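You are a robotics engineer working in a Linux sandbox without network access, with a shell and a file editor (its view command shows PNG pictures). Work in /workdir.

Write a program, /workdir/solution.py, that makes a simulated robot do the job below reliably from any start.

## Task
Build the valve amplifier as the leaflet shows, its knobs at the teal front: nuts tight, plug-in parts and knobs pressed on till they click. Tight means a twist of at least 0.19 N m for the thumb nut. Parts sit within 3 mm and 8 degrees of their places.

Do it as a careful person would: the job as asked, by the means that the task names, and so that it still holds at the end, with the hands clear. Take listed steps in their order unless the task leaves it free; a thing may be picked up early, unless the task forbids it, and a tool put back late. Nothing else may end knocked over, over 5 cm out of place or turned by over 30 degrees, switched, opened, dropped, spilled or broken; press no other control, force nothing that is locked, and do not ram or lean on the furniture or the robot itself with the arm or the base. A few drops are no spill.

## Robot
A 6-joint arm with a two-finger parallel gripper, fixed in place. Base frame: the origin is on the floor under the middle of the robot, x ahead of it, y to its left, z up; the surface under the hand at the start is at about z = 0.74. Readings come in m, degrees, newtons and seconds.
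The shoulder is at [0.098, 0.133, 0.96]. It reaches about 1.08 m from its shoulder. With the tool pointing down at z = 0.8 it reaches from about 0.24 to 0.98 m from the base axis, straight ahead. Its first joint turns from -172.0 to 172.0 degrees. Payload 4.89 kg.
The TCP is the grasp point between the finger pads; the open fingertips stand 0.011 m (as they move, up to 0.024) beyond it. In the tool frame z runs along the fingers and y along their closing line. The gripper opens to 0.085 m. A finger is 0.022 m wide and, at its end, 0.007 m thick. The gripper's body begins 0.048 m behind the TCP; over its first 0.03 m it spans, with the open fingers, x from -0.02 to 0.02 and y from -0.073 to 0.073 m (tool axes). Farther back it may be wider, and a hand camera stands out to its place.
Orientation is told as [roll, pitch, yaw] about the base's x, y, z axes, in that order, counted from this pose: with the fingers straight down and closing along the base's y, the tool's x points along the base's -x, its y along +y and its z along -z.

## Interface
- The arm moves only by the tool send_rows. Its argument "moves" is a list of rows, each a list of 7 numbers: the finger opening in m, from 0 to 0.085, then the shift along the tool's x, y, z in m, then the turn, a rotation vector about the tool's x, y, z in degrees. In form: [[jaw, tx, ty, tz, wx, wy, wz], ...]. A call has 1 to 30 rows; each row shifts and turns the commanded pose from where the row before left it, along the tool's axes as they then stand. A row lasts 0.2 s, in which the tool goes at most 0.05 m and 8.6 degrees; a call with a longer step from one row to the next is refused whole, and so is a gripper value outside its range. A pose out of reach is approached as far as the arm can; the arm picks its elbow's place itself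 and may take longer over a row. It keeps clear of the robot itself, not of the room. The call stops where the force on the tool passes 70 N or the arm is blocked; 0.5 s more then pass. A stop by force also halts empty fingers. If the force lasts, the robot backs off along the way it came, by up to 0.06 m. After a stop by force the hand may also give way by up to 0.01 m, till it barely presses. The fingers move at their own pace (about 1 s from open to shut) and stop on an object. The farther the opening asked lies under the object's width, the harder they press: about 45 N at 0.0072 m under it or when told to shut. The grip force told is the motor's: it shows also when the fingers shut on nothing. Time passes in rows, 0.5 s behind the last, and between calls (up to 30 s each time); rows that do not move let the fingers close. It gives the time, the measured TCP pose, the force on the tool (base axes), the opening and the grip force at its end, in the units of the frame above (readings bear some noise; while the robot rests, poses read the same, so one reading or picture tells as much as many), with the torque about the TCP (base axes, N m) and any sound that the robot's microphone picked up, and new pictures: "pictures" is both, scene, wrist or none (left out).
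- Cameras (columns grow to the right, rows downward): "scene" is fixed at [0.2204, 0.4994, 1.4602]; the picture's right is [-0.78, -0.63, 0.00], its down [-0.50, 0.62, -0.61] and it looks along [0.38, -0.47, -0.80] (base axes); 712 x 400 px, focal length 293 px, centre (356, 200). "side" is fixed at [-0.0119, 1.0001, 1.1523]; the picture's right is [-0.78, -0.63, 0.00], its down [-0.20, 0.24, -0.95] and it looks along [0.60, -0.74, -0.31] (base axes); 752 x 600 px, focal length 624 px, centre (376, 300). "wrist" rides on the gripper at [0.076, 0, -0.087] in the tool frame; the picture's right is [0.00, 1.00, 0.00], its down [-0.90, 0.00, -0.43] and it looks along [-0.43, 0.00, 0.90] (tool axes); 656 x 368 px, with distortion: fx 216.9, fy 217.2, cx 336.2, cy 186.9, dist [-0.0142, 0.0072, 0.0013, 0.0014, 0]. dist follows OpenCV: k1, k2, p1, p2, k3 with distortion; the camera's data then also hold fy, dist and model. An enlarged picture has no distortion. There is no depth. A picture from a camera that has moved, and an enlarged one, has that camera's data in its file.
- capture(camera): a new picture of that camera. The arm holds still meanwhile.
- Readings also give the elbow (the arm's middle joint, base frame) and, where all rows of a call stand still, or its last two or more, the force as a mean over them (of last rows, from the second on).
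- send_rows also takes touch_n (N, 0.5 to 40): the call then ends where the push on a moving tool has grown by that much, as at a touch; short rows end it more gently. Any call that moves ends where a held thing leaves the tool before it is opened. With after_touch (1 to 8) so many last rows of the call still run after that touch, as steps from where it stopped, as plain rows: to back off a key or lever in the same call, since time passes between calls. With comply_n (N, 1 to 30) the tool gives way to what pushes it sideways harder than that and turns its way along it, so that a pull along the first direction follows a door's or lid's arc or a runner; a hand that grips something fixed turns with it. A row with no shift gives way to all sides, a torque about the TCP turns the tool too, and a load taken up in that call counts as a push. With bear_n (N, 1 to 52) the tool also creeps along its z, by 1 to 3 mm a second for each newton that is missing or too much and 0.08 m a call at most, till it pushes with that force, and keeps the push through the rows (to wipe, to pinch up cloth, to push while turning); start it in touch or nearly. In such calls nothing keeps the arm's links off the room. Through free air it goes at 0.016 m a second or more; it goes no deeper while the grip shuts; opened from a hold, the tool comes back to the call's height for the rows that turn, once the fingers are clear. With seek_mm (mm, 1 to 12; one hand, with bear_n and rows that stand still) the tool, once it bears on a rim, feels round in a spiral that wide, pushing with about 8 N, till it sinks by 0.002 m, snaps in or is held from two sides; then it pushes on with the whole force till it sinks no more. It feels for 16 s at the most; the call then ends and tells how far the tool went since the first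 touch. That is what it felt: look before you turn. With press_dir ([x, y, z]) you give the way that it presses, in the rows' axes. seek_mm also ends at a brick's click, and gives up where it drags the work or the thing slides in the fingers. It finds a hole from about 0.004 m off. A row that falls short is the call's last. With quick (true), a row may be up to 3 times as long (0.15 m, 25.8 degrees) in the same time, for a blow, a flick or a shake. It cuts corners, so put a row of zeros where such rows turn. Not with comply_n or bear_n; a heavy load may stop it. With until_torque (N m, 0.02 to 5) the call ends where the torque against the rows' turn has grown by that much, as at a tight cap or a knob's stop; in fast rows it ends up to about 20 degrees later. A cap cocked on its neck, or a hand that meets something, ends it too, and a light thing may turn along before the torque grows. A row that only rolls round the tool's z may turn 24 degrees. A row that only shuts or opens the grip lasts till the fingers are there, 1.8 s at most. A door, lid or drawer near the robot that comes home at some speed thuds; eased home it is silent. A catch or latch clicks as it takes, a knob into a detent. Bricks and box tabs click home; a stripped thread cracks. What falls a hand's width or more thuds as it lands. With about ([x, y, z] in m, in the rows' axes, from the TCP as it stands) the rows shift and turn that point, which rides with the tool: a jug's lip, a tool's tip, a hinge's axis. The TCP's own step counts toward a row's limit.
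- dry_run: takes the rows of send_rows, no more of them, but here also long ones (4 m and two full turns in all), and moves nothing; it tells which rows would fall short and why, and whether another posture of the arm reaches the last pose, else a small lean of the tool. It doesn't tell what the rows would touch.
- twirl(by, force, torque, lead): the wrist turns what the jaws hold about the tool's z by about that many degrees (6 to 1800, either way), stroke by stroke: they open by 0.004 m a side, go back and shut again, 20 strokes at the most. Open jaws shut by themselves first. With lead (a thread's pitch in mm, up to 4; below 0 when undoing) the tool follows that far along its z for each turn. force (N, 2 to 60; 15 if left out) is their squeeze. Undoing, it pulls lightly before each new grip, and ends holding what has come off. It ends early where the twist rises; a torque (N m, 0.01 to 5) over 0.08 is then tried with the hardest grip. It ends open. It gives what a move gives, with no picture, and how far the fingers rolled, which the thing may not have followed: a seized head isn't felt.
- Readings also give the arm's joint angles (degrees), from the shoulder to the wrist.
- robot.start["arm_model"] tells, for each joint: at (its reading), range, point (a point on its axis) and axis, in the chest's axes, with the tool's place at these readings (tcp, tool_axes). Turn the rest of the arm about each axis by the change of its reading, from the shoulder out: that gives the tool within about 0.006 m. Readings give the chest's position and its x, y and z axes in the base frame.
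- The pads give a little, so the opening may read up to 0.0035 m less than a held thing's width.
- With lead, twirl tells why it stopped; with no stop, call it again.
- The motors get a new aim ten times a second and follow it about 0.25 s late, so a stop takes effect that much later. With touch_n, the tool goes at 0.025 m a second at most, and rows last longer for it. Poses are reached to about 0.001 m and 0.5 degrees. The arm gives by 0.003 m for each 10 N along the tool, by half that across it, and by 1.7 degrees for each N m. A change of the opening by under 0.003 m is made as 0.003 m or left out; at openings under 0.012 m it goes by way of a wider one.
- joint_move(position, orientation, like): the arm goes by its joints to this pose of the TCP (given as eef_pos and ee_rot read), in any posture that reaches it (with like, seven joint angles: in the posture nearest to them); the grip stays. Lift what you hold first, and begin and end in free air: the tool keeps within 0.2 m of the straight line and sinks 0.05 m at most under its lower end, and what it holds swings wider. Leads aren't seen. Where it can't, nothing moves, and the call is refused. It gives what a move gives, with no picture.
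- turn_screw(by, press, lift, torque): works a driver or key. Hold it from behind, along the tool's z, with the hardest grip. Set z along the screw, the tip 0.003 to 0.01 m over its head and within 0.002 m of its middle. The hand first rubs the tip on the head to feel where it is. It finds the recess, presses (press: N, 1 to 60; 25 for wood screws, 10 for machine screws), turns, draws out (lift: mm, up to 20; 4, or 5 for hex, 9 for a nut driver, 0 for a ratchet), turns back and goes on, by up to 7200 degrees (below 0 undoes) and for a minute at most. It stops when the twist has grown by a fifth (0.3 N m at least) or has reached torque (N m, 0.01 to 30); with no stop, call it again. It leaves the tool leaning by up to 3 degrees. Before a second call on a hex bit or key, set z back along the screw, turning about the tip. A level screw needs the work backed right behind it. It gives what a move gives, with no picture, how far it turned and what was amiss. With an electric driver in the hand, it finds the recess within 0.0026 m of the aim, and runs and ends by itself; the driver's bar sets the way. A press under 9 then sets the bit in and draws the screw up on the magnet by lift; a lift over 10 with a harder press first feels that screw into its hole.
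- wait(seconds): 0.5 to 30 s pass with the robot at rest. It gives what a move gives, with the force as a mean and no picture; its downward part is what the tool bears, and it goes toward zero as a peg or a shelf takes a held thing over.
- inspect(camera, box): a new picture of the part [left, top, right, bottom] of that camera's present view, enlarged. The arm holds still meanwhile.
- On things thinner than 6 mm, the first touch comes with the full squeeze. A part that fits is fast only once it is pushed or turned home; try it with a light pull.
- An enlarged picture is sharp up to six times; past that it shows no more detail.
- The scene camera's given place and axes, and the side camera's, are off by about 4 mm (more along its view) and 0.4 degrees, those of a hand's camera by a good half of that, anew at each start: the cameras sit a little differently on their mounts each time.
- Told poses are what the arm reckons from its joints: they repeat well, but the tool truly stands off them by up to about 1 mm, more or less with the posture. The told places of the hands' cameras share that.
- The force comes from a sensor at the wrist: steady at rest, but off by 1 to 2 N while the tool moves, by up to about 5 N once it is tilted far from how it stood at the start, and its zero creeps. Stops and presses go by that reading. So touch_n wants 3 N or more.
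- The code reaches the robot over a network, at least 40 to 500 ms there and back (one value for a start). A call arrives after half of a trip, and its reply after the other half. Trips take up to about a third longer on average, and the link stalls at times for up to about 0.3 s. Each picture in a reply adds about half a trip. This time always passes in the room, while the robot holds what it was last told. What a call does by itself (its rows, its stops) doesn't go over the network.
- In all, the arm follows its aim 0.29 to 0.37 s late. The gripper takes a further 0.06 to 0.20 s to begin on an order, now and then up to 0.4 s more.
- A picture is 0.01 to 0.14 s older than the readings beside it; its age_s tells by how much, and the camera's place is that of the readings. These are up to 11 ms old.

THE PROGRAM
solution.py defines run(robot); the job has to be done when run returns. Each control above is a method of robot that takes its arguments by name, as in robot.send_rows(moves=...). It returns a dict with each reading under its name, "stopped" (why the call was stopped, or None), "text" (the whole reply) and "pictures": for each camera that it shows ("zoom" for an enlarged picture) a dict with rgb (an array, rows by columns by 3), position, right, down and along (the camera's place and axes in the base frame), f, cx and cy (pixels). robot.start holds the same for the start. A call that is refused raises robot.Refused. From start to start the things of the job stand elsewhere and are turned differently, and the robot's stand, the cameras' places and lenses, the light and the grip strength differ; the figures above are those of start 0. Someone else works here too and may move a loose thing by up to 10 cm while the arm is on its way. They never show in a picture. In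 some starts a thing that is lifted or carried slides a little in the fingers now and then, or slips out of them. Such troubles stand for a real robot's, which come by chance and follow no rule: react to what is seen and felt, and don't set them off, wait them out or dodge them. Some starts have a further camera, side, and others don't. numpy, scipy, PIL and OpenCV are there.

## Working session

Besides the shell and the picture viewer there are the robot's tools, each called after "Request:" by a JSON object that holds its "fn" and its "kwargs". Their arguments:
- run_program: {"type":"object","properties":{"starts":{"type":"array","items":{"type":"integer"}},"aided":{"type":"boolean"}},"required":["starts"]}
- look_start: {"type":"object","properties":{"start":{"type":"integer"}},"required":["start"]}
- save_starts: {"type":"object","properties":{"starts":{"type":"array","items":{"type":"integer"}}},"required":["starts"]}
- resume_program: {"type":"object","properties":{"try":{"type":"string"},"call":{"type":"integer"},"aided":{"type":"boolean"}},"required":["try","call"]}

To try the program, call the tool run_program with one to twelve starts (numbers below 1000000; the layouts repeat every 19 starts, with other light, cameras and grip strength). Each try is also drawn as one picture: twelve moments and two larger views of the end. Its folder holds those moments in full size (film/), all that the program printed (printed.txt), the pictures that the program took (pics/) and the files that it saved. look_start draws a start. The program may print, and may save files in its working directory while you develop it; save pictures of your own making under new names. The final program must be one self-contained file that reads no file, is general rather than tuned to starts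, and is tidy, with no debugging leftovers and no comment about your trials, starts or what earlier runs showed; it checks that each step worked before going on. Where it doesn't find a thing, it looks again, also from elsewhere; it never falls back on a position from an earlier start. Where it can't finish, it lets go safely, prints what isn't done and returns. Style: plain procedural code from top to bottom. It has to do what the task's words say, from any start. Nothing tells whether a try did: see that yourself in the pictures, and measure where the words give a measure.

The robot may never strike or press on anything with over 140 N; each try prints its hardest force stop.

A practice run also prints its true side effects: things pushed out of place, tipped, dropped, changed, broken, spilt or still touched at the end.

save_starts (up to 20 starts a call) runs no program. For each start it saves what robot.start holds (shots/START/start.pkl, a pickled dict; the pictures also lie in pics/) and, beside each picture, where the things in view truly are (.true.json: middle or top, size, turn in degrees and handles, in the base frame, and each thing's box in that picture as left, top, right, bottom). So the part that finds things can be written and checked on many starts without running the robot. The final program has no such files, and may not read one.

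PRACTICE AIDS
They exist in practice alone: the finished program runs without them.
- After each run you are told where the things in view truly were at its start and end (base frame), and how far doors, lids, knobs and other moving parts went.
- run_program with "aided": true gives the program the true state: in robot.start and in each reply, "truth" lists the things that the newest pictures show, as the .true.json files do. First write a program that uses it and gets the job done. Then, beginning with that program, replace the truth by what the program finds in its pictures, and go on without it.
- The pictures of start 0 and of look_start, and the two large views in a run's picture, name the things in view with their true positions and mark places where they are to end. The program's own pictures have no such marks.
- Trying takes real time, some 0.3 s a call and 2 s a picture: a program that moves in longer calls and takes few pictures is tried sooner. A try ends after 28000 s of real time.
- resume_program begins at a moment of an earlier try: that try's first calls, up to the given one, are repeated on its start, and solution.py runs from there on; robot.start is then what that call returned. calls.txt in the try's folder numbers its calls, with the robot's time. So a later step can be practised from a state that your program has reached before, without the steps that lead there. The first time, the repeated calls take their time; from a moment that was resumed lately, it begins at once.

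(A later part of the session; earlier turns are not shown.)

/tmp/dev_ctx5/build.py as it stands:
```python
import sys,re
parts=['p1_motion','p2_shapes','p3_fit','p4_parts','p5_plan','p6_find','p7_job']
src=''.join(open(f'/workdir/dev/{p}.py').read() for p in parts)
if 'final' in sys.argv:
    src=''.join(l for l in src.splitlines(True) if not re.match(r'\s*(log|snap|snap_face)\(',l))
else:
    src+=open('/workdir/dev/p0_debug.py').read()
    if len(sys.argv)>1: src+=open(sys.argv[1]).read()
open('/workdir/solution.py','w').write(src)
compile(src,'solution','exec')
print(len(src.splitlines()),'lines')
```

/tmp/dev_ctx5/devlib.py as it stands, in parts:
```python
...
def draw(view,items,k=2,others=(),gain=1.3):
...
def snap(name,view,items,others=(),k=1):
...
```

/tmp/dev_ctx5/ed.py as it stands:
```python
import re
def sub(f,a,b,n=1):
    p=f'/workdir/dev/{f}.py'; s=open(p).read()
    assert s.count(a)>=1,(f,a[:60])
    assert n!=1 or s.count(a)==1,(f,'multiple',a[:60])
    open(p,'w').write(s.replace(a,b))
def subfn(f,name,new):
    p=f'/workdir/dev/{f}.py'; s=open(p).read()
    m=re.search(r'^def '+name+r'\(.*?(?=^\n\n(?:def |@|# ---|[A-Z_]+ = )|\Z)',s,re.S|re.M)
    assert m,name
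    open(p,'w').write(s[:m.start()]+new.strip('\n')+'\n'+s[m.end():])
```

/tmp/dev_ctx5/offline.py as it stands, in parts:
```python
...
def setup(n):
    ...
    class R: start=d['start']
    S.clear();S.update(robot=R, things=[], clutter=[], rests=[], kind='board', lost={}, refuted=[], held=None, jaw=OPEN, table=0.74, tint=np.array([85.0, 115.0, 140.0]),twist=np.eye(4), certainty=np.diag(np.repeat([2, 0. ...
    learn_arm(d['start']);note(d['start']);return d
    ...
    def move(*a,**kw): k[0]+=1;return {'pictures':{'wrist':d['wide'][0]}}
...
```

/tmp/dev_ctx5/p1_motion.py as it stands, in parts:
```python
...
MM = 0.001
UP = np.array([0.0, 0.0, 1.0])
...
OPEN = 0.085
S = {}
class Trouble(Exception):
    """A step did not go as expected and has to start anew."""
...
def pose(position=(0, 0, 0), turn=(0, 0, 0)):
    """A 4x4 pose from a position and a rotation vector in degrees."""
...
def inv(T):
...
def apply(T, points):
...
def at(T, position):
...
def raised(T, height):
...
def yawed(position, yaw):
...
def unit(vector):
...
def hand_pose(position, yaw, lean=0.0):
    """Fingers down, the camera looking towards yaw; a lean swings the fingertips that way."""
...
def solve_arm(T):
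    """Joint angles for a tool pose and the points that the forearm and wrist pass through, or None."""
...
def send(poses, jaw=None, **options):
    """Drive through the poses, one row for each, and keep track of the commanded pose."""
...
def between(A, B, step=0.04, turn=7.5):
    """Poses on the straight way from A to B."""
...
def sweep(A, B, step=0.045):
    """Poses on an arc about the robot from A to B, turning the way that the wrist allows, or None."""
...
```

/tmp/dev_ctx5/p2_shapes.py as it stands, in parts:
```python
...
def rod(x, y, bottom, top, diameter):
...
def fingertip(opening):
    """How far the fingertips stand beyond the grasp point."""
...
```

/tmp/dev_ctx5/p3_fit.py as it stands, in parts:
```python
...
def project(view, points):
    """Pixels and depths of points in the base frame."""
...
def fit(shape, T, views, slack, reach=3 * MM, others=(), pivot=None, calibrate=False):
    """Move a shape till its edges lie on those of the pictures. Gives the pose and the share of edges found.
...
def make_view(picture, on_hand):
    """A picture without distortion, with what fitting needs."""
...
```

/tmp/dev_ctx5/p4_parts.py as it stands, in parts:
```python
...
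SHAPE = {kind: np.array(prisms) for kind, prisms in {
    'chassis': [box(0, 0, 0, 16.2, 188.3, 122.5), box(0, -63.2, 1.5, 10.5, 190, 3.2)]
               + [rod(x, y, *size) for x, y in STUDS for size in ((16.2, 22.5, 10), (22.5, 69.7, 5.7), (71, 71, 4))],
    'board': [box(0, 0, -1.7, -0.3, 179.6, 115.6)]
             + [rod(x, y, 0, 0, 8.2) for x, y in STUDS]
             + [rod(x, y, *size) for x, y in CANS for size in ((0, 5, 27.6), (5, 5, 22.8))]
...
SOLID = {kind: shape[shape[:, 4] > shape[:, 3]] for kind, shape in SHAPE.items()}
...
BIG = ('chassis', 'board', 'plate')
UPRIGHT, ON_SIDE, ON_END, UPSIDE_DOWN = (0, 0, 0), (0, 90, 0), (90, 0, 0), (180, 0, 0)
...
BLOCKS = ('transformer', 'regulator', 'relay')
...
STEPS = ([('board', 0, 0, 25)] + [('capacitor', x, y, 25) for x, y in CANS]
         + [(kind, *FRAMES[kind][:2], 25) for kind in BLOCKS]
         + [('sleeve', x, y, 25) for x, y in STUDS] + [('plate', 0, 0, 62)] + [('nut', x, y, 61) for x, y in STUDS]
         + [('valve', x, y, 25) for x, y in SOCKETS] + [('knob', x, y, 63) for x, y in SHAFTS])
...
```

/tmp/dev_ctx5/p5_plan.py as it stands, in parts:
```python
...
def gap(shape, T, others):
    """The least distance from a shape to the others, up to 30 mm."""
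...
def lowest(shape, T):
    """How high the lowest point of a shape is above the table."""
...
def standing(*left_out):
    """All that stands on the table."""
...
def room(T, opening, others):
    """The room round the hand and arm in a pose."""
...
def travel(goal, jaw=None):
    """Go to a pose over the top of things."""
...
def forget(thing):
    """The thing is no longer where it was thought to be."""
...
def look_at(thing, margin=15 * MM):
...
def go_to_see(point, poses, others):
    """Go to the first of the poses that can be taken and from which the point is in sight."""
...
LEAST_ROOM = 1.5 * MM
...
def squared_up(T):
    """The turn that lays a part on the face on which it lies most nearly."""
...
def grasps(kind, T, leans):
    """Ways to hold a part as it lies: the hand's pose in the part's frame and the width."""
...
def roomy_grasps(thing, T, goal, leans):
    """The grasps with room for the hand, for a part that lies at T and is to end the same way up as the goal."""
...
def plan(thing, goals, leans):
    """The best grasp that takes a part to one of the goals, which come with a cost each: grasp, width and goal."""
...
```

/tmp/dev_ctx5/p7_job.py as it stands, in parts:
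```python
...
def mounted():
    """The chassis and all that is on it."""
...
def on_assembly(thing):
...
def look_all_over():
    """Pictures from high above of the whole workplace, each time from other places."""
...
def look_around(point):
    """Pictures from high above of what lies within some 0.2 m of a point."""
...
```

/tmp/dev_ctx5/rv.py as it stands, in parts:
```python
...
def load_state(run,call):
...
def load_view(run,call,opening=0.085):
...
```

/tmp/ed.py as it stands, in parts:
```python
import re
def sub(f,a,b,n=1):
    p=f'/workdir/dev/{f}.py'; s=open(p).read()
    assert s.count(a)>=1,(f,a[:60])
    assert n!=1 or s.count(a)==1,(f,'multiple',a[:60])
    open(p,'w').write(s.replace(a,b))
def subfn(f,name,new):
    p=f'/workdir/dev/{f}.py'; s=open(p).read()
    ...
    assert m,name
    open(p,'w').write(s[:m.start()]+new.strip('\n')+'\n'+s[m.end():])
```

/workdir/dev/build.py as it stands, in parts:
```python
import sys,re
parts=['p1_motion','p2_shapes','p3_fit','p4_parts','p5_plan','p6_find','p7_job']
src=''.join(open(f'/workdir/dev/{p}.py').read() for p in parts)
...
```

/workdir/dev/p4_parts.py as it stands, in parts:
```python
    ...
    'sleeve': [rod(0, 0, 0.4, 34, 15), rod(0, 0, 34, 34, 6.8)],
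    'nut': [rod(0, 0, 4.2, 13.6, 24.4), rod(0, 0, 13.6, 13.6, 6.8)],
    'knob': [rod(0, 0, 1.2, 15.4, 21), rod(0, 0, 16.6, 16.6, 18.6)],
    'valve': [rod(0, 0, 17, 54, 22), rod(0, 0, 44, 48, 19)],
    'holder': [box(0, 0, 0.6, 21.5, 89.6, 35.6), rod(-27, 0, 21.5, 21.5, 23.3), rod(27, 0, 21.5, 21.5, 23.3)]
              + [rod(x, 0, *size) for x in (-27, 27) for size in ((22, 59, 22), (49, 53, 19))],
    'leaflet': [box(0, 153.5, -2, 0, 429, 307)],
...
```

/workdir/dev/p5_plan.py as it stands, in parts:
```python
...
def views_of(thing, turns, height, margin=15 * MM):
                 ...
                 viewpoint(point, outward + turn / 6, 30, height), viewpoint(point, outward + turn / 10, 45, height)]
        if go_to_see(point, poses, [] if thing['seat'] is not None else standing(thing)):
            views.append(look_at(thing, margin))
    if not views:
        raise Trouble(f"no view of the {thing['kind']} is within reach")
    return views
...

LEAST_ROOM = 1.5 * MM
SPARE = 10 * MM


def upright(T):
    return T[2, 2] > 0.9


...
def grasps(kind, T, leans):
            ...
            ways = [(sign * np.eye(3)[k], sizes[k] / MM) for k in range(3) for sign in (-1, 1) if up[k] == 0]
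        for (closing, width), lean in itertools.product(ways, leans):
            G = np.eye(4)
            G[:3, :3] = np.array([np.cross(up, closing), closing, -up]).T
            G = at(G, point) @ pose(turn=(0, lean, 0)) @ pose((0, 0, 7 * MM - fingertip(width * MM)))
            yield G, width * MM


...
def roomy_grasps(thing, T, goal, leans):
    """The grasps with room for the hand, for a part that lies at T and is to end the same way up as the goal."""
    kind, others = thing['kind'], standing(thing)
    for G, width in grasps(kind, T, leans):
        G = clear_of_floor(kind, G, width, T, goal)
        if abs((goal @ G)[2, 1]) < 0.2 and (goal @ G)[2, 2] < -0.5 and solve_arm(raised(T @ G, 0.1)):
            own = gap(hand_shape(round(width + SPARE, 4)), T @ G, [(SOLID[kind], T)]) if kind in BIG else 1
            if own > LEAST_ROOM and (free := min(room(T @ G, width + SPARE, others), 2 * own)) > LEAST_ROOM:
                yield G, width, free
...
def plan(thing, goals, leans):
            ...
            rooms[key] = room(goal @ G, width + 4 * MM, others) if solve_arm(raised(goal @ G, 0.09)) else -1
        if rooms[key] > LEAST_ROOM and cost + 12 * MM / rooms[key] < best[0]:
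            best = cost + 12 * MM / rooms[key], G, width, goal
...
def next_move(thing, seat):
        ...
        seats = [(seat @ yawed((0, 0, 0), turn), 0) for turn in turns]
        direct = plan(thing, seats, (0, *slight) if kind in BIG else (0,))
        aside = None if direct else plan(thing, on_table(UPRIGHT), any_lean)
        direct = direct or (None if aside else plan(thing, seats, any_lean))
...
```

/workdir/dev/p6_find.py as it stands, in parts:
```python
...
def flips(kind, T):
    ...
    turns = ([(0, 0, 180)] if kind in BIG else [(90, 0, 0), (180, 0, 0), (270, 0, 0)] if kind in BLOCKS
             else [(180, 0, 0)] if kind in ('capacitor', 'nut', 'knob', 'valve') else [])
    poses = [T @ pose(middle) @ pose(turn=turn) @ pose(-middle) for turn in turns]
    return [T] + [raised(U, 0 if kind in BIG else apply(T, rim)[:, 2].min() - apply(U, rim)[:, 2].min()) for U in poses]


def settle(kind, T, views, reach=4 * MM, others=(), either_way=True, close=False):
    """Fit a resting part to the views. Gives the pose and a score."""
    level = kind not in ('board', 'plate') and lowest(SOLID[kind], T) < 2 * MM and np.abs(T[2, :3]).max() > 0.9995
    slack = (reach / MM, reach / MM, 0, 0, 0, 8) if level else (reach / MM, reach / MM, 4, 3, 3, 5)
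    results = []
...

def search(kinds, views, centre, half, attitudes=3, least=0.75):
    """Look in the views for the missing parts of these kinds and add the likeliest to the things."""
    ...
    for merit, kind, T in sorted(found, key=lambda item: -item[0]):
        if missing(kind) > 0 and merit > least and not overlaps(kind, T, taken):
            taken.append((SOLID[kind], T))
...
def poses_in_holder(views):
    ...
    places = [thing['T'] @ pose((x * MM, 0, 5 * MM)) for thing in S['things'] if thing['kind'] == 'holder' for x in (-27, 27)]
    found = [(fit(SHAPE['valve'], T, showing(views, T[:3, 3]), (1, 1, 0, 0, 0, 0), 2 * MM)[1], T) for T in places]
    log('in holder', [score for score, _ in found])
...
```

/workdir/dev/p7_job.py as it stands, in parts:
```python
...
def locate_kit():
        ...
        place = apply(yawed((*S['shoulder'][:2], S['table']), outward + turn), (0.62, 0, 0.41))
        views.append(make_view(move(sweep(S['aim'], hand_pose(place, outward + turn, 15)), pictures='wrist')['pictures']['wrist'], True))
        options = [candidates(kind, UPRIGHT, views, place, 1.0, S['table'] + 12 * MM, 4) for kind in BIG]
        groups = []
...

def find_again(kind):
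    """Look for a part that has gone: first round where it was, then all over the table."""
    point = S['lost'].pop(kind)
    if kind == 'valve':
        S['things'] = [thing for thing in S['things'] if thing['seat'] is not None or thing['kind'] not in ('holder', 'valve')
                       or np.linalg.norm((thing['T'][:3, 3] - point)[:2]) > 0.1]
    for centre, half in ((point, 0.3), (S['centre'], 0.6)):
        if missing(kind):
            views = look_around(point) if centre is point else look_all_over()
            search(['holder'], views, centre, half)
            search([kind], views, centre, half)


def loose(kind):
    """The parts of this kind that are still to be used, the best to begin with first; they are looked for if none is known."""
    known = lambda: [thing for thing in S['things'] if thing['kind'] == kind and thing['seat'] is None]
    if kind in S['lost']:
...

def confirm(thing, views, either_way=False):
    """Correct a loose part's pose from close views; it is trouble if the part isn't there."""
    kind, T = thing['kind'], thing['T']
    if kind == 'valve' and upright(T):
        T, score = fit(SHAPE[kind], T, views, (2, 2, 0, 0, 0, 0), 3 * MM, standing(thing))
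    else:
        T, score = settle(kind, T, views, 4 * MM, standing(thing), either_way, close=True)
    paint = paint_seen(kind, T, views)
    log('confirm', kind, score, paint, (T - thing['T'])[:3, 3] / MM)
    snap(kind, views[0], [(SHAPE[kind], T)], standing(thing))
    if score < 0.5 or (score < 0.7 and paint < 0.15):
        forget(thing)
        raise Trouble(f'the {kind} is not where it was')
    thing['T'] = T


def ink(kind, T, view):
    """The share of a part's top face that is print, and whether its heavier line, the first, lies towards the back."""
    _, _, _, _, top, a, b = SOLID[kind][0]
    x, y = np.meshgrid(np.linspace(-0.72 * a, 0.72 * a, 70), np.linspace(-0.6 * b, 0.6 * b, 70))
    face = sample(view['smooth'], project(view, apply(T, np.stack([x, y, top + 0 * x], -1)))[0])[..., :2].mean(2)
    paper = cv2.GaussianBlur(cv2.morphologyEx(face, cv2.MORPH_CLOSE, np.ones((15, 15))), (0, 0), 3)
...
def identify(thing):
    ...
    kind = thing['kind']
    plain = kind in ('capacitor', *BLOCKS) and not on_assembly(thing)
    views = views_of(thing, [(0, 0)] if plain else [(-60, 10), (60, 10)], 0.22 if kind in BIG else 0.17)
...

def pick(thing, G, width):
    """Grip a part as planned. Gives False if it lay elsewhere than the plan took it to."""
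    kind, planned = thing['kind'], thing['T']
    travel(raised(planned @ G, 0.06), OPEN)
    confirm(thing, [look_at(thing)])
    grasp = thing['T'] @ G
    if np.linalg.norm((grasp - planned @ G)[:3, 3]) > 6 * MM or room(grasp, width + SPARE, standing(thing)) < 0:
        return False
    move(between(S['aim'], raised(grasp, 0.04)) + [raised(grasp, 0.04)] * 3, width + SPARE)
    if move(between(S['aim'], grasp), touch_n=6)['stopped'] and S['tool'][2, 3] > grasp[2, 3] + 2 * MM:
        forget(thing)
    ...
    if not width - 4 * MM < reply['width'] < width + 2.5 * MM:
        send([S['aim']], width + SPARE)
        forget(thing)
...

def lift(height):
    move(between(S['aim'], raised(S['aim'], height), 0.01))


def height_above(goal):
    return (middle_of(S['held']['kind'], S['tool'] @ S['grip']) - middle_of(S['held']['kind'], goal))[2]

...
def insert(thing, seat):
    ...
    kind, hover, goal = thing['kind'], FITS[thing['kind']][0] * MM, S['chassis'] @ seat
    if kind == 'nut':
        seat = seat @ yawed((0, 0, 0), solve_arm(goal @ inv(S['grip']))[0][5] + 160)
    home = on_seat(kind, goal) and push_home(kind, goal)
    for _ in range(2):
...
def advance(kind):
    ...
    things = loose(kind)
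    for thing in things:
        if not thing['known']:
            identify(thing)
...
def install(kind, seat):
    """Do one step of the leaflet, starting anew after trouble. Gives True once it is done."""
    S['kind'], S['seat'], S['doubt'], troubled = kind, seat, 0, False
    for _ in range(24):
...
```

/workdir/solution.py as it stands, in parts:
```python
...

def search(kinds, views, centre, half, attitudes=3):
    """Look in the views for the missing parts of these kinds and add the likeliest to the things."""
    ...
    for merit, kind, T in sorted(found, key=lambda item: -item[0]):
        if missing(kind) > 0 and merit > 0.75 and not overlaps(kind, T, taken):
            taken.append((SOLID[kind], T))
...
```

```bash
cd /workdir; cat > /tmp/t2.py <<'E'
exec(open('/workdir/dev/rv.py').read())
import sys
ims=[]
for a in sys.argv[1:]:
    s,c=a.split(':');c=int(c);run=sorted(glob.glob(f'/workdir/runs/*_start{s}'))[-1].split('/')[-1]
    S.clear();load_state(run,c);kind=S['kind']
    ins=[int(l.split()[0]) for l in open(f'/workdir/runs/{run}/calls.txt') if 'inspect' in l]
    views=[load_view(run,k) for k in [k for k in ins if k>c][:4]];got=[]
    log=lambda *a: got.append(a) if a[0]=='ranked' else None
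    search([kind],views,S['lost'][kind],0.3)
    f=got[0][1];print([(round(m,2),middle_of(kind,T),T[2,2].round(2)) for m,k,T in f[:4]])
    T=f[0][2];vs=showing(views,middle_of(kind,T),4)
    for v in (vs*4)[:4]:
        im=draw(v,[(SHAPE[kind],T)],3);u,w=(project(v,middle_of(kind,T))[0]*3).astype(int)
        im=cv2.copyMakeBorder(im,180,180,180,180,0);ims.append(im[w:w+360,u:u+360])
cv2.imwrite('/tmp/m.png',np.vstack([np.hstack(ims[k:k+4]) for k in range(0,len(ims),4)]))
E
python3 /tmp/t2.py 75:887 69:531 58:269
```

```text
[(np.float64(0.96), array([0.585, 0.288, 0.821]), np.float64(-0.86)), (np.float64(0.9), array([0.584, 0.288, 0.824]), np.float64(-0.89)), (np.float64(0.9), array([0.574, 0.297, 0.8  ]), np.float64(1.0)), (np.float64(0.87), array([0.573, 0.298, 0.81 ]), np.float64(1.0))]
[(np.float64(0.91), array([0.558, 0.417, 0.8  ]), np.float64(1.0)), (np.float64(0.88), array([0.716, 0.201, 0.777]), np.float64(0.99)), (np.float64(0.84), array([0.559, 0.416, 0.819]), np.float64(1.0)), (np.float64(0.82), array([0.559, 0.416, 0.809]), np.float64(1.0))]
[(np.float64(1.01), array([ 0.449, -0.57 ,  0.75 ]), np.float64(0.0)), (np.float64(1.01), array([ 0.449, -0.573,  0.757]), np.float64(-0.02)), (np.float64(0.86), array([ 0.45 , -0.57 ,  0.753]), np.float64(1.0)), (np.float64(0.58), array([ 0.487, -0.488,  0.806]), np.float64(1.0))]
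```

View /tmp/m.png

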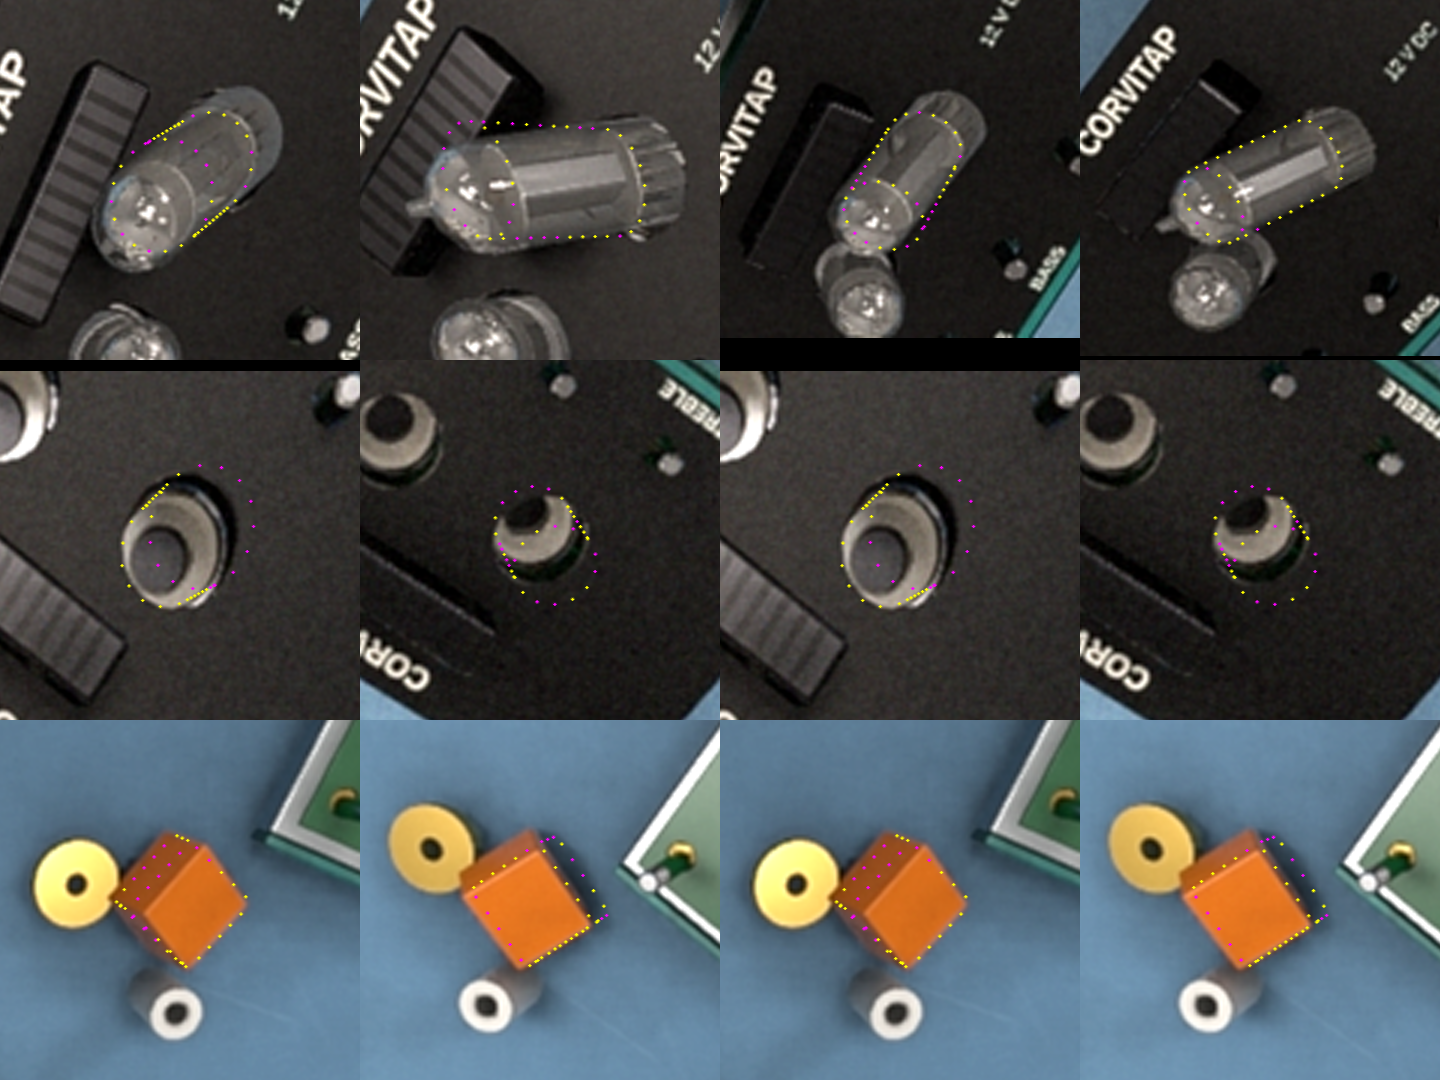

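```bash
cd /workdir; python3 - <<'E'
exec(open('/workdir/dev/ed.py').read())
# flips: a valve never stands on its tip
sub('p6_find',"""    return [T] + [raised(U, 0 if kind in BIG else apply(T, rim)[:, 2].min() - apply(U, rim)[:, 2].min()) for U in poses]
""","""    poses = [T] + [raised(U, 0 if kind in BIG else apply(T, rim)[:, 2].min() - apply(U, rim)[:, 2].min()) for U in poses]
    return [U for U in poses if kind != 'valve' or U[2, 2] > -0.5]
""")
# knob bore, nut hub
sub('p4_parts',"""    'nut': [rod(0, 0, 4.2, 13.6, 24.4), rod(0, 0, 13.6, 13.6, 6.8)],
    'knob': [rod(0, 0, 1.2, 15.4, 21), rod(0, 0, 16.6, 16.6, 18.6)],""","""    'nut': [rod(0, 0, 4.2, 13.6, 24.4), rod(0, 0, 13.6, 13.6, 6.8), rod(0, 0, 0, 0, 14)],
    'knob': [rod(0, 0, 1.2, 15.4, 21), rod(0, 0, 16.6, 16.6, 18.6), rod(0, 0, 1.2, 1.2, 8)],""")
E
cat > /tmp/t3.py <<'E'
exec(open('/workdir/dev/rv.py').read())
ims=[]
def one(run,c,kind,calls,T):
    S.clear();load_state(run,c)
    views=[load_view(run,k) for k in calls]
    if T is None: T=[t for t in S['things'] if t['kind']==kind and t['seat'] is None][-1]['T']
    r=[]
    for F in flips(kind,T):
        U,s=settle(kind,F,views,4*MM,(),False,True);r.append((s,U));print(kind,calls,round(s,2),U[:3,2],round(mark_seen(kind,U,views),2) if kind in MARKS else '')
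    U=max(r,key=lambda x:x[0])[1]
    for v in views[:2]:
        im=draw(v,[(SHAPE[kind],U)],1);u,w=(project(v,middle_of(kind,U))[0]).astype(int)
        im=cv2.copyMakeBorder(im,160,160,160,160,0);ims.append(im[w:w+320,u:u+320])
P=lambda p,r: pose(np.array(p)*MM,r)
one('031_start63',731,'knob',(742,744),P((630.9,568.8,757.7),(180,0,0)))
one('031_start63',731,'knob',(774,776),P((565.6,320.3,751.7),(116.4,20.5,-116.4)))
one('031_start63',731,'knob',(804,806),P((565.6,320.3,751.7),(116.4,20.5,-116.4)))
one('031_start75',774,'nut',(800,802),P((617.4,168.1,752.5),(69.3,69.3,-69.3)))
one('031_start63',576,'valve',(620,622),P((574.9,346.9,752.2),(90.7,52.4,-90.7)))
one('031_start75',774,'nut',(815,817),P((441.5,113.3,740.3),(0,0,0)))
cv2.imwrite('/tmp/m.png',np.vstack([np.hstack(ims[k:k+4]) for k in range(0,len(ims),4)]))
E
python3 /tmp/t3.py
```

```text
knob (742, 744) 0.59 [-0.  0. -1.] 
knob (742, 744) 0.46 [ 0. -0.  1.] 
knob (774, 776) 0.5 [-0.961 -0.278  0.   ] 
knob (774, 776) 0.49 [ 0.933  0.359 -0.   ] 
knob (804, 806) 0.52 [-0.966 -0.257  0.   ] 
knob (804, 806) 0.55 [ 0.956  0.292 -0.   ] 
nut (800, 802) 0.61 [-0.012 -1.    -0.   ] 
nut (800, 802) 0.55 [-0.004  1.     0.   ] 
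valve (620, 622) 0.77 [-0.502 -0.865  0.   ] 0.0
valve (620, 622) 0.78 [ 0.503  0.864 -0.   ] 0.16
nut (815, 817) 0.62 [0. 0. 1.] 
nut (815, 817) 0.34 [-0. -0. -1.] 
```

View /tmp/m.png

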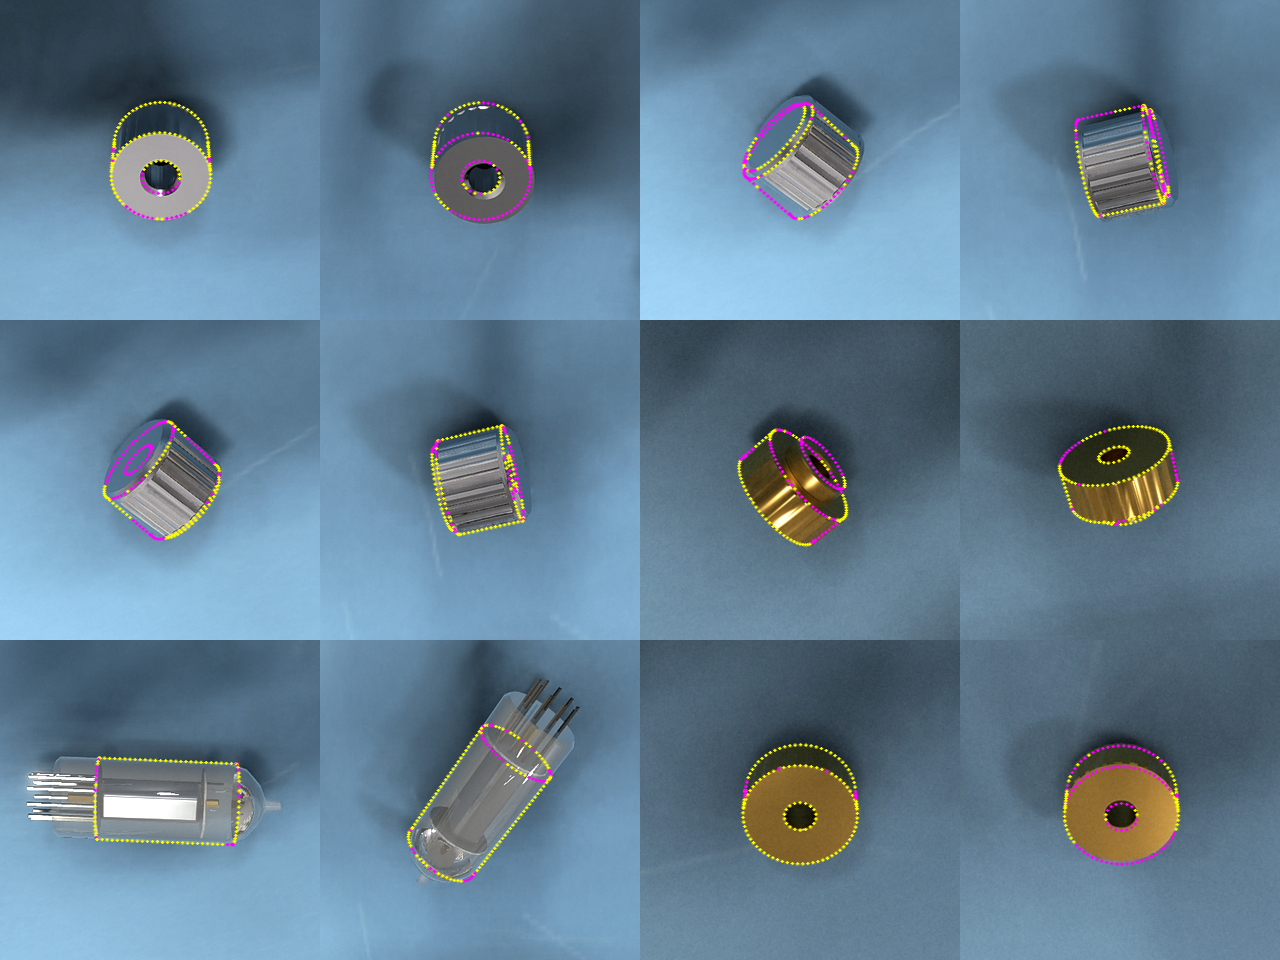

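```bash
cd /workdir; python3 - <<'E'
exec(open('/workdir/dev/ed.py').read())
sub('p4_parts',"rod(0, 0, 1.2, 1.2, 8)]","rod(0, 0, 0.3, 0.3, 8.6)]")
sub('p4_parts',"'valve': [rod(0, 0, 17, 54, 22), rod(0, 0, 44, 48, 19)]","'valve': [rod(0, 0, 17, 54, 22), rod(0, 0, 6.5, 17, 22)]")
sub('p4_parts',"""              + [rod(x, 0, *size) for x in (-27, 27) for size in ((22, 59, 22), (49, 53, 19))],""","""              + [rod(x, 0, 22, 59, 22) for x in (-27, 27)],""")
sub('p6_find',"else [(180, 0, 0)] if kind in ('capacitor', 'nut', 'knob', 'valve') else [])","else [] if kind in ('sleeve', 'holder') or kind == 'knob' and abs(T[2, 2]) < 0.5 else [(180, 0, 0)])")
sub('p6_find',"showing(views, T[:3, 3]), (1, 1, 0, 0, 0, 0), 2 * MM)[1]","showing(views, T[:3, 3]), (1, 1, 0, 0, 0, 0), 2 * MM, standing())[1]")

# planning
sub('p5_plan',"""LEAST_ROOM = 1.5 * MM
SPARE = 10 * MM


def upright(T):
    return T[2, 2] > 0.9
""","""def spare():
    \"\"\"How much wider than a part the fingers open, and the room that they must keep from other things.\"\"\"
    return (4 * MM, 0.3 * MM) if S['cramped'] else (10 * MM, 1.5 * MM)


def upright(T):
    return squared_up(T) == UPRIGHT
""")
sub('p5_plan',"""        for (closing, width), lean in itertools.product(ways, leans):
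            G = np.eye(4)
            G[:3, :3] = np.array([np.cross(up, closing), closing, -up]).T
            G = at(G, point) @ pose(turn=(0, lean, 0)) @ pose((0, 0, 7 * MM - fingertip(width * MM)))
            yield G, width * MM
""","""        shifts = [(x * MM, 0, -z * MM) for x in (0, -5, 5, -10, 10) for z in (0, 4)] if S['cramped'] else [(0, 0, 0)]
        for (closing, width), lean, shift in itertools.product(ways, leans, shifts):
            G = np.eye(4)
            G[:3, :3] = np.array([np.cross(up, closing), closing, -up]).T
            G = at(G, point) @ pose(shift, (0, lean, 0)) @ pose((0, 0, 7 * MM - fingertip(width * MM)))
            yield G, width * MM
""")
sub('p5_plan',"""    kind, others = thing['kind'], standing(thing)
    for G, width in grasps(kind, T, leans):""","""    kind, others, (wider, least) = thing['kind'], standing(thing), spare()
    for G, width in grasps(kind, T, leans):""")
sub('p5_plan',"""round(width + SPARE, 4)), T @ G, [(SOLID[kind], T)]) if kind in BIG else 1
            if own > LEAST_ROOM and (free := min(room(T @ G, width + SPARE, others), 2 * own)) > LEAST_ROOM:""","""round(width + wider, 4)), T @ G, [(SOLID[kind], T)]) if kind in BIG else 1
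            if own > least and (free := min(room(T @ G, width + wider, others), 2 * own)) > least:""")
sub('p5_plan',"rooms[key] > LEAST_ROOM","rooms[key] > 1.5 * MM")
E
cat > /tmp/t4.py <<'E'
exec(open('/workdir/dev/rv.py').read())
import sys,time
load_state('031_start71',470);S['doubt']=0
kind=sys.argv[1]
S['things']=[t for t in S['things'] if not(t['kind']==kind and t['seat'] is None) and not (t['seat'] is not None and [s[0] for s in STEPS].count(t['kind']) and [s[0] for s in STEPS].index(t['kind'])>=[s[0] for s in STEPS].index(kind) and kind!='sleeve')]
rng=np.random.default_rng(1);res=[];M=[(SOLID[t['kind']],t['T']) for t in mounted()]
while len(res)<40:
    T=S['chassis']@yawed((rng.uniform(-.08,.08),rng.uniform(-.05,.05),.0253),rng.uniform(0,360))@resting(kind,ON_SIDE)
    ok=[raised(T,h*MM) for h in (0,2.5,5) if gap(SOLID[kind],raised(T,h*MM),M)>0]
    if not ok: continue
    th={'kind':kind,'T':ok[0],'seat':None,'known':True};S['things'].append(th);r=0;t=time.time()
    for S['cramped'] in (False,True):
        if any(roomy_grasps(th,th['T'],th['T'],(0,-15,15,-30,30,-45,45))): break
        r+=1
    res.append((r,np.round((inv(S['chassis'])@pose(middle_of(kind,th['T'])))[:2,3]*1000).astype(int).tolist()));S['things'].pop()
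print(kind,np.bincount([r for r,_ in res]),[p for r,p in res if r==2])
E
python3 /tmp/t4.py sleeve & python3 /tmp/t4.py relay; wait;  python3 /tmp/t4.py capacitor & python3 /tmp/t4.py regulator; wait; python3 /tmp/t3.py | grep valve
```

```text
relay [20 19  1] [[-76, 25]]
sleeve [ 2  6 32] [[2, 1], [75, 27], [65, -48], [73, 30], [5, -14], [77, 23], [-4, -20], [-11, -22], [69, 29], [-56, -47], [79, 14], [-41, 15], [-63, -44], [0, -5], [57, -43], [64, -47], [62, -41], [-13, -21], [79, 25], [76, 17], [10, -24], [74, 23], [78, 20], [-59, -45], [-31, -22], [-72, 21], [-65, -48], [-10, -21], [-62, -49], [6, -11], [-3, -17], [-7, -20]]
capacitor [34  6] []
regulator [21 18  1] [[-76, 25]]
valve (620, 622) 0.62 [-0.502 -0.865  0.   ] 0.0
valve (620, 622) 0.67 [ 0.501  0.865 -0.   ] 0.18
```

```bash
cd /workdir; show(){ awk -v a=$2 -v b=$3 '{c=substr($2,2)+0} c>=a && c<=b' runs/031_start$1/log.txt | cut -c1-190 | grep -v 'on assembly\|truth'; }; grep -h 'trouble' runs/031_*/log.txt | cut -d' ' -f1-100 | sed 's/^ *[0-9]* c[0-9]* //' | sort | uniq -c | sort -rn; grep 'fell short\|transformer is not\|did not close\|assembly\b.*moved\|assembly is' runs/031_*/log.txt; show 63 405 430
```

```text
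     22 trouble no view of the sleeve is within reach
     21 trouble no board is to be seen
     20 trouble the sleeve is not where it was
     17 trouble no view of the valve is within reach
     11 trouble the sleeve slipped out of the fingers
     11 trouble the capacitor is not where it was
      8 trouble the capacitor slipped out of the fingers
      7 trouble the valve is not where it was
      7 trouble the nut slipped out of the fingers
      6 trouble no relay is to be seen
      5 trouble the sleeve cannot be gripped where it lies
      5 trouble the relay is not where it was
      4 trouble the valve slipped out of the fingers
      4 trouble the regulator slipped out of the fingers
      4 trouble the board slipped out of the fingers
      4 trouble no capacitor is to be seen
      2 trouble the relay slipped out of the fingers
      2 trouble the knob slipped out of the fingers
      1 trouble the transformer is not where it was
      1 trouble the knob is not where it was
      1 trouble the fingers did not close on the nut
      1 trouble the board is not where it was
      1 trouble the arm fell short of its aim
runs/031_start58/log.txt:   356 c172 trouble the transformer is not where it was
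runs/031_start63/log.txt:   877 c414 trouble the fingers did not close on the nut
runs/031_start75/log.txt:   483 c233 trouble the arm fell short of its aim
   861 c406 lower -0.18 [-1.00 0.80 0.30] True
   863 c408 DONE plate
   863 c408 plan nut True <0.0 0.0 27.6|46.6 -173.9 -0.0> <563.7 423.6 802.2|0.0 -0.0 4.4>
   869 c410 confirm nut 0.94 0.95 [0.47 -1.80 0.0000]
   876 c413 shut nut 0.00 24.40 35.00 [-1.80 1.30 0.90]
   877 c414 trouble the fingers did not close on the nut
   890 c423 found nut 1.45 <520.0 288.9 754.8|180.0 -0.0 -0.0>
   890 c423 plan nut True <0.0 0.0 27.6|46.6 -173.9 -0.0> <563.7 423.6 802.2|0.0 -0.0 4.4>
   894 c425 confirm nut 0.90 0.95 [0.06 -1.51 0.0000]
   900 c428 shut nut 24.50 24.40 44.00 [-0.70 1.80 1.30]
   900 c429 held 0.94 [0.12 0.30 -0.56] [-0.41 -0.41 -0.0044]
```

```bash
cd /workdir; show(){ awk -v a=$2 -v b=$3 '{c=substr($2,2)+0} c>=a && c<=b' runs/031_start$1/log.txt | cut -c1-250 | grep -v 'on assembly\|truth'; }; grep 'found nut' runs/031_start63/log.txt; show 75 222 245; show 58 168 186; sed -n 231,235p runs/031_start75/calls.txt | cut -c1-300
```

```text
    55 c27 found nut 1.42 <664.0 316.4 740.0|-0.0 0.0 -0.0>
    55 c27 found nut 1.40 <451.5 265.2 740.0|-0.0 -0.0 0.0>
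    55 c27 found nut 1.32 <578.4 207.1 740.0|-0.0 -0.0 -0.0>
    55 c27 found nut 1.32 <652.0 202.5 740.0|0.0 -0.0 -0.0>
   890 c423 found nut 1.45 <520.0 288.9 754.8|180.0 -0.0 -0.0>
   468 c225 confirm capacitor 0.79 0.96 [-0.54 -1.28 0.0000]
   468 c225 plan capacitor False <-20.7 -8.4 14.2|-80.9 46.7 -46.7> <441.4 495.6 751.3|69.3 69.3 -69.3>
   471 c227 confirm capacitor 0.60 0.96 [-0.23 -0.17 0.0000]
   478 c230 shut capacitor 28.90 28.50 42.70 [-0.40 1.40 0.30]
   478 c231 held 0.78 [0.80 0.13 -1.56] [-0.0116 0.26 -0.23]
   483 c233 trouble the arm fell short of its aim
   492 c236 lower -0.10 [-1.10 0.80 1.10] True
   498 c240 confirm capacitor 0.69 0.96 [0.19 1.19 0.0000]
   498 c240 plan capacitor False <-14.4 0.0 28.7|0.0 145.0 0.0> <585.3 417.3 740.3|0.0 0.0 -20.0>
   505 c242 confirm capacitor 0.77 0.94 [0.21 0.42 0.0000]
   512 c245 shut capacitor 21.70 22.00 43.10 [-3.40 -0.20 0.30]
   349 c170 confirm transformer 0.64 0.90 [-10.91 -26.18 -0.0000]
   349 c170 plan transformer False <-9.6 0.0 28.2|0.0 145.0 0.0> <566.8 -312.5 740.2|0.0 0.0 -40.0>
   356 c172 confirm transformer 0.39 0.92 [2.50 0.44 0.0000]
   356 c172 trouble the transformer is not where it was
   372 c181 found transformer 1.34 <590.5 -318.6 740.2|-0.0 -0.0 149.8>
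   378 c183 confirm transformer 0.90 0.93 [0.63 0.54 0.0000]
   378 c183 ink 0.20 -46.06 1.47
   378 c183 plan transformer True <0.0 0.0 34.7|0.0 180.0 0.0> <548.5 -437.2 765.2|-0.0 0.0 3.5>
   384 c185 confirm transformer 0.85 0.94 [0.0172 -0.71 -0.0000]
231 477.9 s inspect
232 480.0 s send_rows
233 483.0 s send_rows
234 485.6 s send_rows
235 489.3 s send_rows
```

```bash
cd /workdir; grep 'found transformer' -A1 runs/031_start58/log.txt | cut -c1-200; python3 - <<'E'
exec(open('/workdir/dev/ed.py').read())
sub('p5_plan',"""        if go_to_see(point, poses, [] if thing['seat'] is not None else standing(thing)):
            views.append(look_at(thing, margin))
    if not views:
""","""        if thing['seat'] is None and go_to_see(point, poses, standing(thing)) or go_to_see(point, poses, []):
            views.append(look_at(thing, margin))
    if not views:
        if thing['seat'] is None:
            forget(thing)
""")
sub('p5_plan',"""        direct = plan(thing, seats, (0, *slight) if kind in BIG else (0,))
""","""        seats = seats if kind in BIG or T[2, 2] > 0.985 else []
        direct = plan(thing, seats, (0, *slight) if kind in BIG else (0,))
""")
sub('p6_find',"""    level = kind not in ('board', 'plate') and lowest(SOLID[kind], T) < 2 * MM and np.abs(T[2, :3]).max() > 0.9995
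""","""    on_table = lowest(SOLID[kind], T) < 2 * MM and np.abs(T[2, :3]).max() > 0.9995
    level = kind not in ('board', 'plate') and (on_table or close and len(views) == 1)
""")
sub('p7_job',"""        views.append(make_view(move(sweep(S['aim'], hand_pose(place, outward + turn, 15)), pictures='wrist')['pictures']['wrist'], True))
""","""        if way := sweep(S['aim'], hand_pose(place, outward + turn, 15)):
            views.append(make_view(move(way, pictures='wrist')['pictures']['wrist'], True))
""")
subfn('p7_job','find_again','''
def find_again(kind):
    """Look for a part that has gone: round where it was, and if that fails or has failed before, all over the table."""
    point = S['lost'].pop(kind)
    if kind == 'valve':
        S['things'] = [thing for thing in S['things'] if thing['seat'] is not None or thing['kind'] not in ('holder', 'valve')
                       or np.linalg.norm((thing['T'][:3, 3] - point)[:2]) > 0.1]
    views = look_around(point)
    if S['misled'] == 0:
        search(['holder'], views, point, 0.3)
        search([kind], views, point, 0.3)
    if missing(kind):
        views += look_all_over()
        search(['holder'], views, S['centre'], 0.6)
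        search([kind], views, S['centre'], 0.6)
''')
subfn('p7_job','confirm','''
def confirm(thing, views, either_way=False):
    """Correct a loose part's pose from close views; it is trouble if the part isn't there."""
    kind, T, others = thing['kind'], thing['T'], standing(thing)
    if kind == 'valve' and T[2, 2] > 0.99999:
        T, score = fit(SHAPE[kind], T, views, (2, 2, 0, 0, 0, 0), 3 * MM, others)
    else:
        T, score = settle(kind, T, views, 4 * MM, others, either_way, close=True)
    if score < 0.65 and len(views) > 1 and paint_seen(kind, T, views, others) > 0.5:
        U, better = settle_askew(kind, T, views, others)
        log('askew', score, better, U)
        T, score = (U, better) if better > score + 0.08 else (T, score)
    paint = paint_seen(kind, T, views, others)
    log('confirm', kind, score, paint, (middle_of(kind, T) - middle_of(kind, thing['T'])) / MM, T[:3, 2])
    snap(kind, views[0], [(SHAPE[kind], T)], others)
    if score < 0.45 or (score < 0.7 and paint < 0.4):
        S['misled'] += not thing['known']
        forget(thing)
        raise Trouble(f'the {kind} is not where it was')
    thing['T'] = T
''')
sub('p7_job',"plain = kind in ('capacitor', *BLOCKS) and not on_assembly(thing)","plain = kind in ('capacitor', *BLOCKS) and S['doubt'] == 0")
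sub('p7_job',"""    travel(raised(planned @ G, 0.06), OPEN)
    confirm(thing, [look_at(thing)])
    grasp = thing['T'] @ G
    if np.linalg.norm((grasp - planned @ G)[:3, 3]) > 6 * MM or room(grasp, width + SPARE, standing(thing)) < 0:
        return False
    move(between(S['aim'], raised(grasp, 0.04)) + [raised(grasp, 0.04)] * 3, width + SPARE)
""","""    travel(drawn_back(planned @ G, 0.06), OPEN)
    confirm(thing, [look_at(thing)])
    grasp, opening = thing['T'] @ G, width + spare()[0]
    if np.linalg.norm((grasp - planned @ G)[:3, 3]) > 6 * MM or room(grasp, opening, standing(thing)) < spare()[1] - 1.5 * MM:
        return False
    move(between(S['aim'], drawn_back(grasp, 0.04)) + [drawn_back(grasp, 0.04)] * 3, opening)
""")
sub('p7_job',"send([S['aim']], width + SPARE)","send([S['aim']], opening)")
sub('p7_job',"def pick(thing, G, width):",'''def drawn_back(hand, distance):
    """A hand's pose moved upwards as steeply as the plane of its pads allows."""
    return at(hand, hand[:3, 3] + distance * unit(UP - hand[2, 1] * hand[:3, 1]))


def pick(thing, G, width):''')
subfn('p7_job','lift','''
def lift(height):
    """Rise; a small part that stands is drawn along its own axis, for it may stand in a hole."""
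    T = S['tool'] @ S['grip'] if S['held'] and S['held']['kind'] not in BIG else np.eye(4)
    move(between(S['aim'], at(S['aim'], S['aim'][:3, 3] + height * (T[:3, 2] if upright(T) else UP)), 0.01))
''')
sub('p7_job',"""    if kind == 'nut':
        seat = seat @ yawed((0, 0, 0), solve_arm(goal @ inv(S['grip']))[0][5] + 160)
""","""    if kind == 'nut' and (arm := solve_arm(goal @ inv(S['grip']))):
        seat = seat @ yawed((0, 0, 0), arm[0][5] + 160)
""")
sub('p7_job',"""    for thing in things:
        if not thing['known']:""","""    for S['cramped'], thing in itertools.product((False, True), things):
        if not thing['known']:""")
sub('p7_job',"S['kind'], S['seat'], S['doubt'], troubled = kind, seat, 0, False","S['kind'], S['seat'], S['doubt'], S['misled'], troubled = kind, seat, 0, 0, False")
sub('p6_find',"def search(kinds, views, centre, half, attitudes=3, least=0.75):","def search(kinds, views, centre, half, attitudes=3):")
sub('p6_find',"merit > least and","merit > 0.75 and")
sub('offline',"doubt=0)","doubt=0,cramped=False,misled=0)")
E
python3 dev/build.py; export OMP_NUM_THREADS=1; (python3 dev/offline.py s 0 > /tmp/s0 & python3 dev/offline.py s 1 > /tmp/s1; wait); grep -h kit /tmp/s0 /tmp/s1 | cut -c1-70; python3 dev/chk.py
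```

```text
    48 c25 found transformer 0.85 <858.8 -601.6 761.0|101.0 41.6 -101.0>
    92 c37 study chassis 0.89 <551.2 -474.9 740.7|0.1 -0.0 3.7> <0.1 0.8 -7.9|0.1 -0.0 -0.0> [0.08 0.00]
--
   372 c181 found transformer 1.34 <590.5 -318.6 740.2|-0.0 -0.0 149.8>
   372 c181   truth [-1.52 -0.61 0.16] {'centre': [0.592, -0.318, 0.754], 'size': [0.042, 0.03, 0.028], 'yaw': 150.0, 'tilt': 0, 'foot_top_z': [0.74, 0.768]}
1711 lines
0 kit err 5 looks 1 things 22 leaf [array([ 62., -85.,  22.])] t 0 23
2 kit err 3 looks 1 things 22 leaf [array([ 79., -85.,  17.])] t 0 23
4 kit err 2 looks 1 things 22 leaf [array([ 23., -94.,  17.])] t 0 22
6 kit err 4 looks 1 things 22 leaf [array([  53., -114.,   18.])] t 0 
8 kit err 4 looks 1 things 22 leaf [array([ 27., -95.,  16.])] t 0 22
10 kit err 2 looks 1 things 22 leaf [array([ 50., -88.,  17.])] t 0 23
12 kit err 2 looks 1 things 22 leaf [array([ 43., -92.,  17.])] t 0 22
14 kit err 4 looks 1 things 22 leaf [array([ 44., -97.,  16.])] t 0 22
16 kit err 2 looks 1 things 22 leaf [array([  38., -130.,   21.])] t 0
18 kit err 3 looks 1 things 22 leaf [array([ 36., -97.,  17.])] t 0 22
1 kit err 6 looks 1 things 22 leaf [array([  50., -117.,   18.])] t 0 
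3 kit err 3 looks 1 things 22 leaf [array([ -12., -108.,   16.])] t 0 
5 kit err 3 looks 1 things 22 leaf [array([ 43., -93.,  18.])] t 0 23
7 kit err 3 looks 1 things 22 leaf [array([ 32., -90.,  12.])] t 0 22
9 kit err 1 looks 1 things 22 leaf [array([ 11., -85.,  17.])] t 0 22
11 kit err 2 looks 1 things 22 leaf [array([ 48., -83.,  19.])] t 0 22
13 kit err 2 looks 1 things 22 leaf [array([  32., -101.,   17.])] t 0
15 kit err 1 looks 1 things 22 leaf [array([ 38., -81.,  15.])] t 0 23
17 kit err 4 looks 1 things 22 leaf [array([  44., -101.,   15.])] t 0
1 [('amplifier chassis', 5), ('radio valve', 7), ('radio valve', 6)] [] 12
14 [('radio valve', 5)] [] 14
```

```bash
cd /workdir; head -30 runs/031_start58/log.txt | cut -c1-120; python3 dev/pp.py 58:170 58:172 58:183
```

```text
     3 c1 kit 1.64 [0.59 -0.65 0.75]
    48 c25 found board 1.23 <784.6 -770.9 748.7|-0.2 0.1 169.7>
    48 c25 found chassis 1.17 <553.3 -476.7 740.0|0.0 -0.0 3.5>
    48 c25 found plate 1.08 <482.3 -769.9 751.1|0.2 -0.8 -179.0>
    48 c25 found holder 0.92 <297.9 -782.2 740.0|0.0 -0.0 149.6>
    48 c25 in holder [0.60 0.60]
    48 c25 found valve 1.60 <274.6 -768.6 745.0|0.0 -0.0 149.6>
    48 c25 found valve 1.60 <321.2 -795.9 745.0|0.0 -0.0 149.6>
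    48 c25 found nut 1.39 <295.6 -512.4 740.0|-0.0 -0.0 0.0>
    48 c25 found nut 1.39 <414.6 -654.6 740.0|0.0 -0.0 0.0>
    48 c25 found knob 1.30 <685.2 -501.1 740.0|-0.0 -0.0 0.0>
    48 c25 found sleeve 1.26 <608.0 -672.5 740.0|-0.0 -0.0 0.0>
    48 c25 found sleeve 1.22 <292.8 -666.5 740.0|-0.0 0.0 0.0>
    48 c25 found capacitor 1.22 <542.3 -588.7 751.0|-112.7 26.3 112.7>
    48 c25 found relay 1.21 <493.8 -678.6 750.0|-70.3 68.6 70.3>
    48 c25 found regulator 1.21 <815.5 -548.7 748.0|-101.5 41.0 101.5>
    48 c25 found knob 1.20 <594.8 -585.2 740.0|-0.0 0.0 -0.0>
    48 c25 found nut 1.20 <344.0 -644.6 740.0|-0.0 0.0 0.0>
    48 c25 found sleeve 1.19 <291.6 -851.7 740.0|-0.0 -0.0 -0.0>
    48 c25 found sleeve 1.18 <460.2 -598.6 740.0|0.0 -0.0 0.0>
    48 c25 found knob 1.12 <697.1 -626.8 740.0|0.0 -0.0 0.0>
    48 c25 found nut 1.12 <419.8 -579.8 740.0|0.0 -0.0 0.0>
    48 c25 found capacitor 1.10 <392.9 -496.8 751.0|-38.0 84.1 38.0>
    48 c25 found transformer 0.85 <858.8 -601.6 761.0|101.0 41.6 -101.0>
    92 c37 study chassis 0.89 <551.2 -474.9 740.7|0.1 -0.0 3.7> <0.1 0.8 -7.9|0.1 -0.0 -0.0> [0.08 0.00]
   104 c41 confirm board 0.83 0.58 [-2.87 2.51 7.55]
   104 c41 plan board True <42.4 -41.3 50.1|-170.0 30.0 34.6> <551.2 -474.9 765.7|0.0 0.0 3.7>
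   107 c43 confirm board 0.83 0.63 [-0.16 -0.03 0.43]
   114 c46 shut board 6.00 6.00 35.00 [-0.30 -1.10 1.50]
   114 c47 held 0.87 [-0.58 -0.07 0.18] [-0.31 -0.15 -0.29]
```

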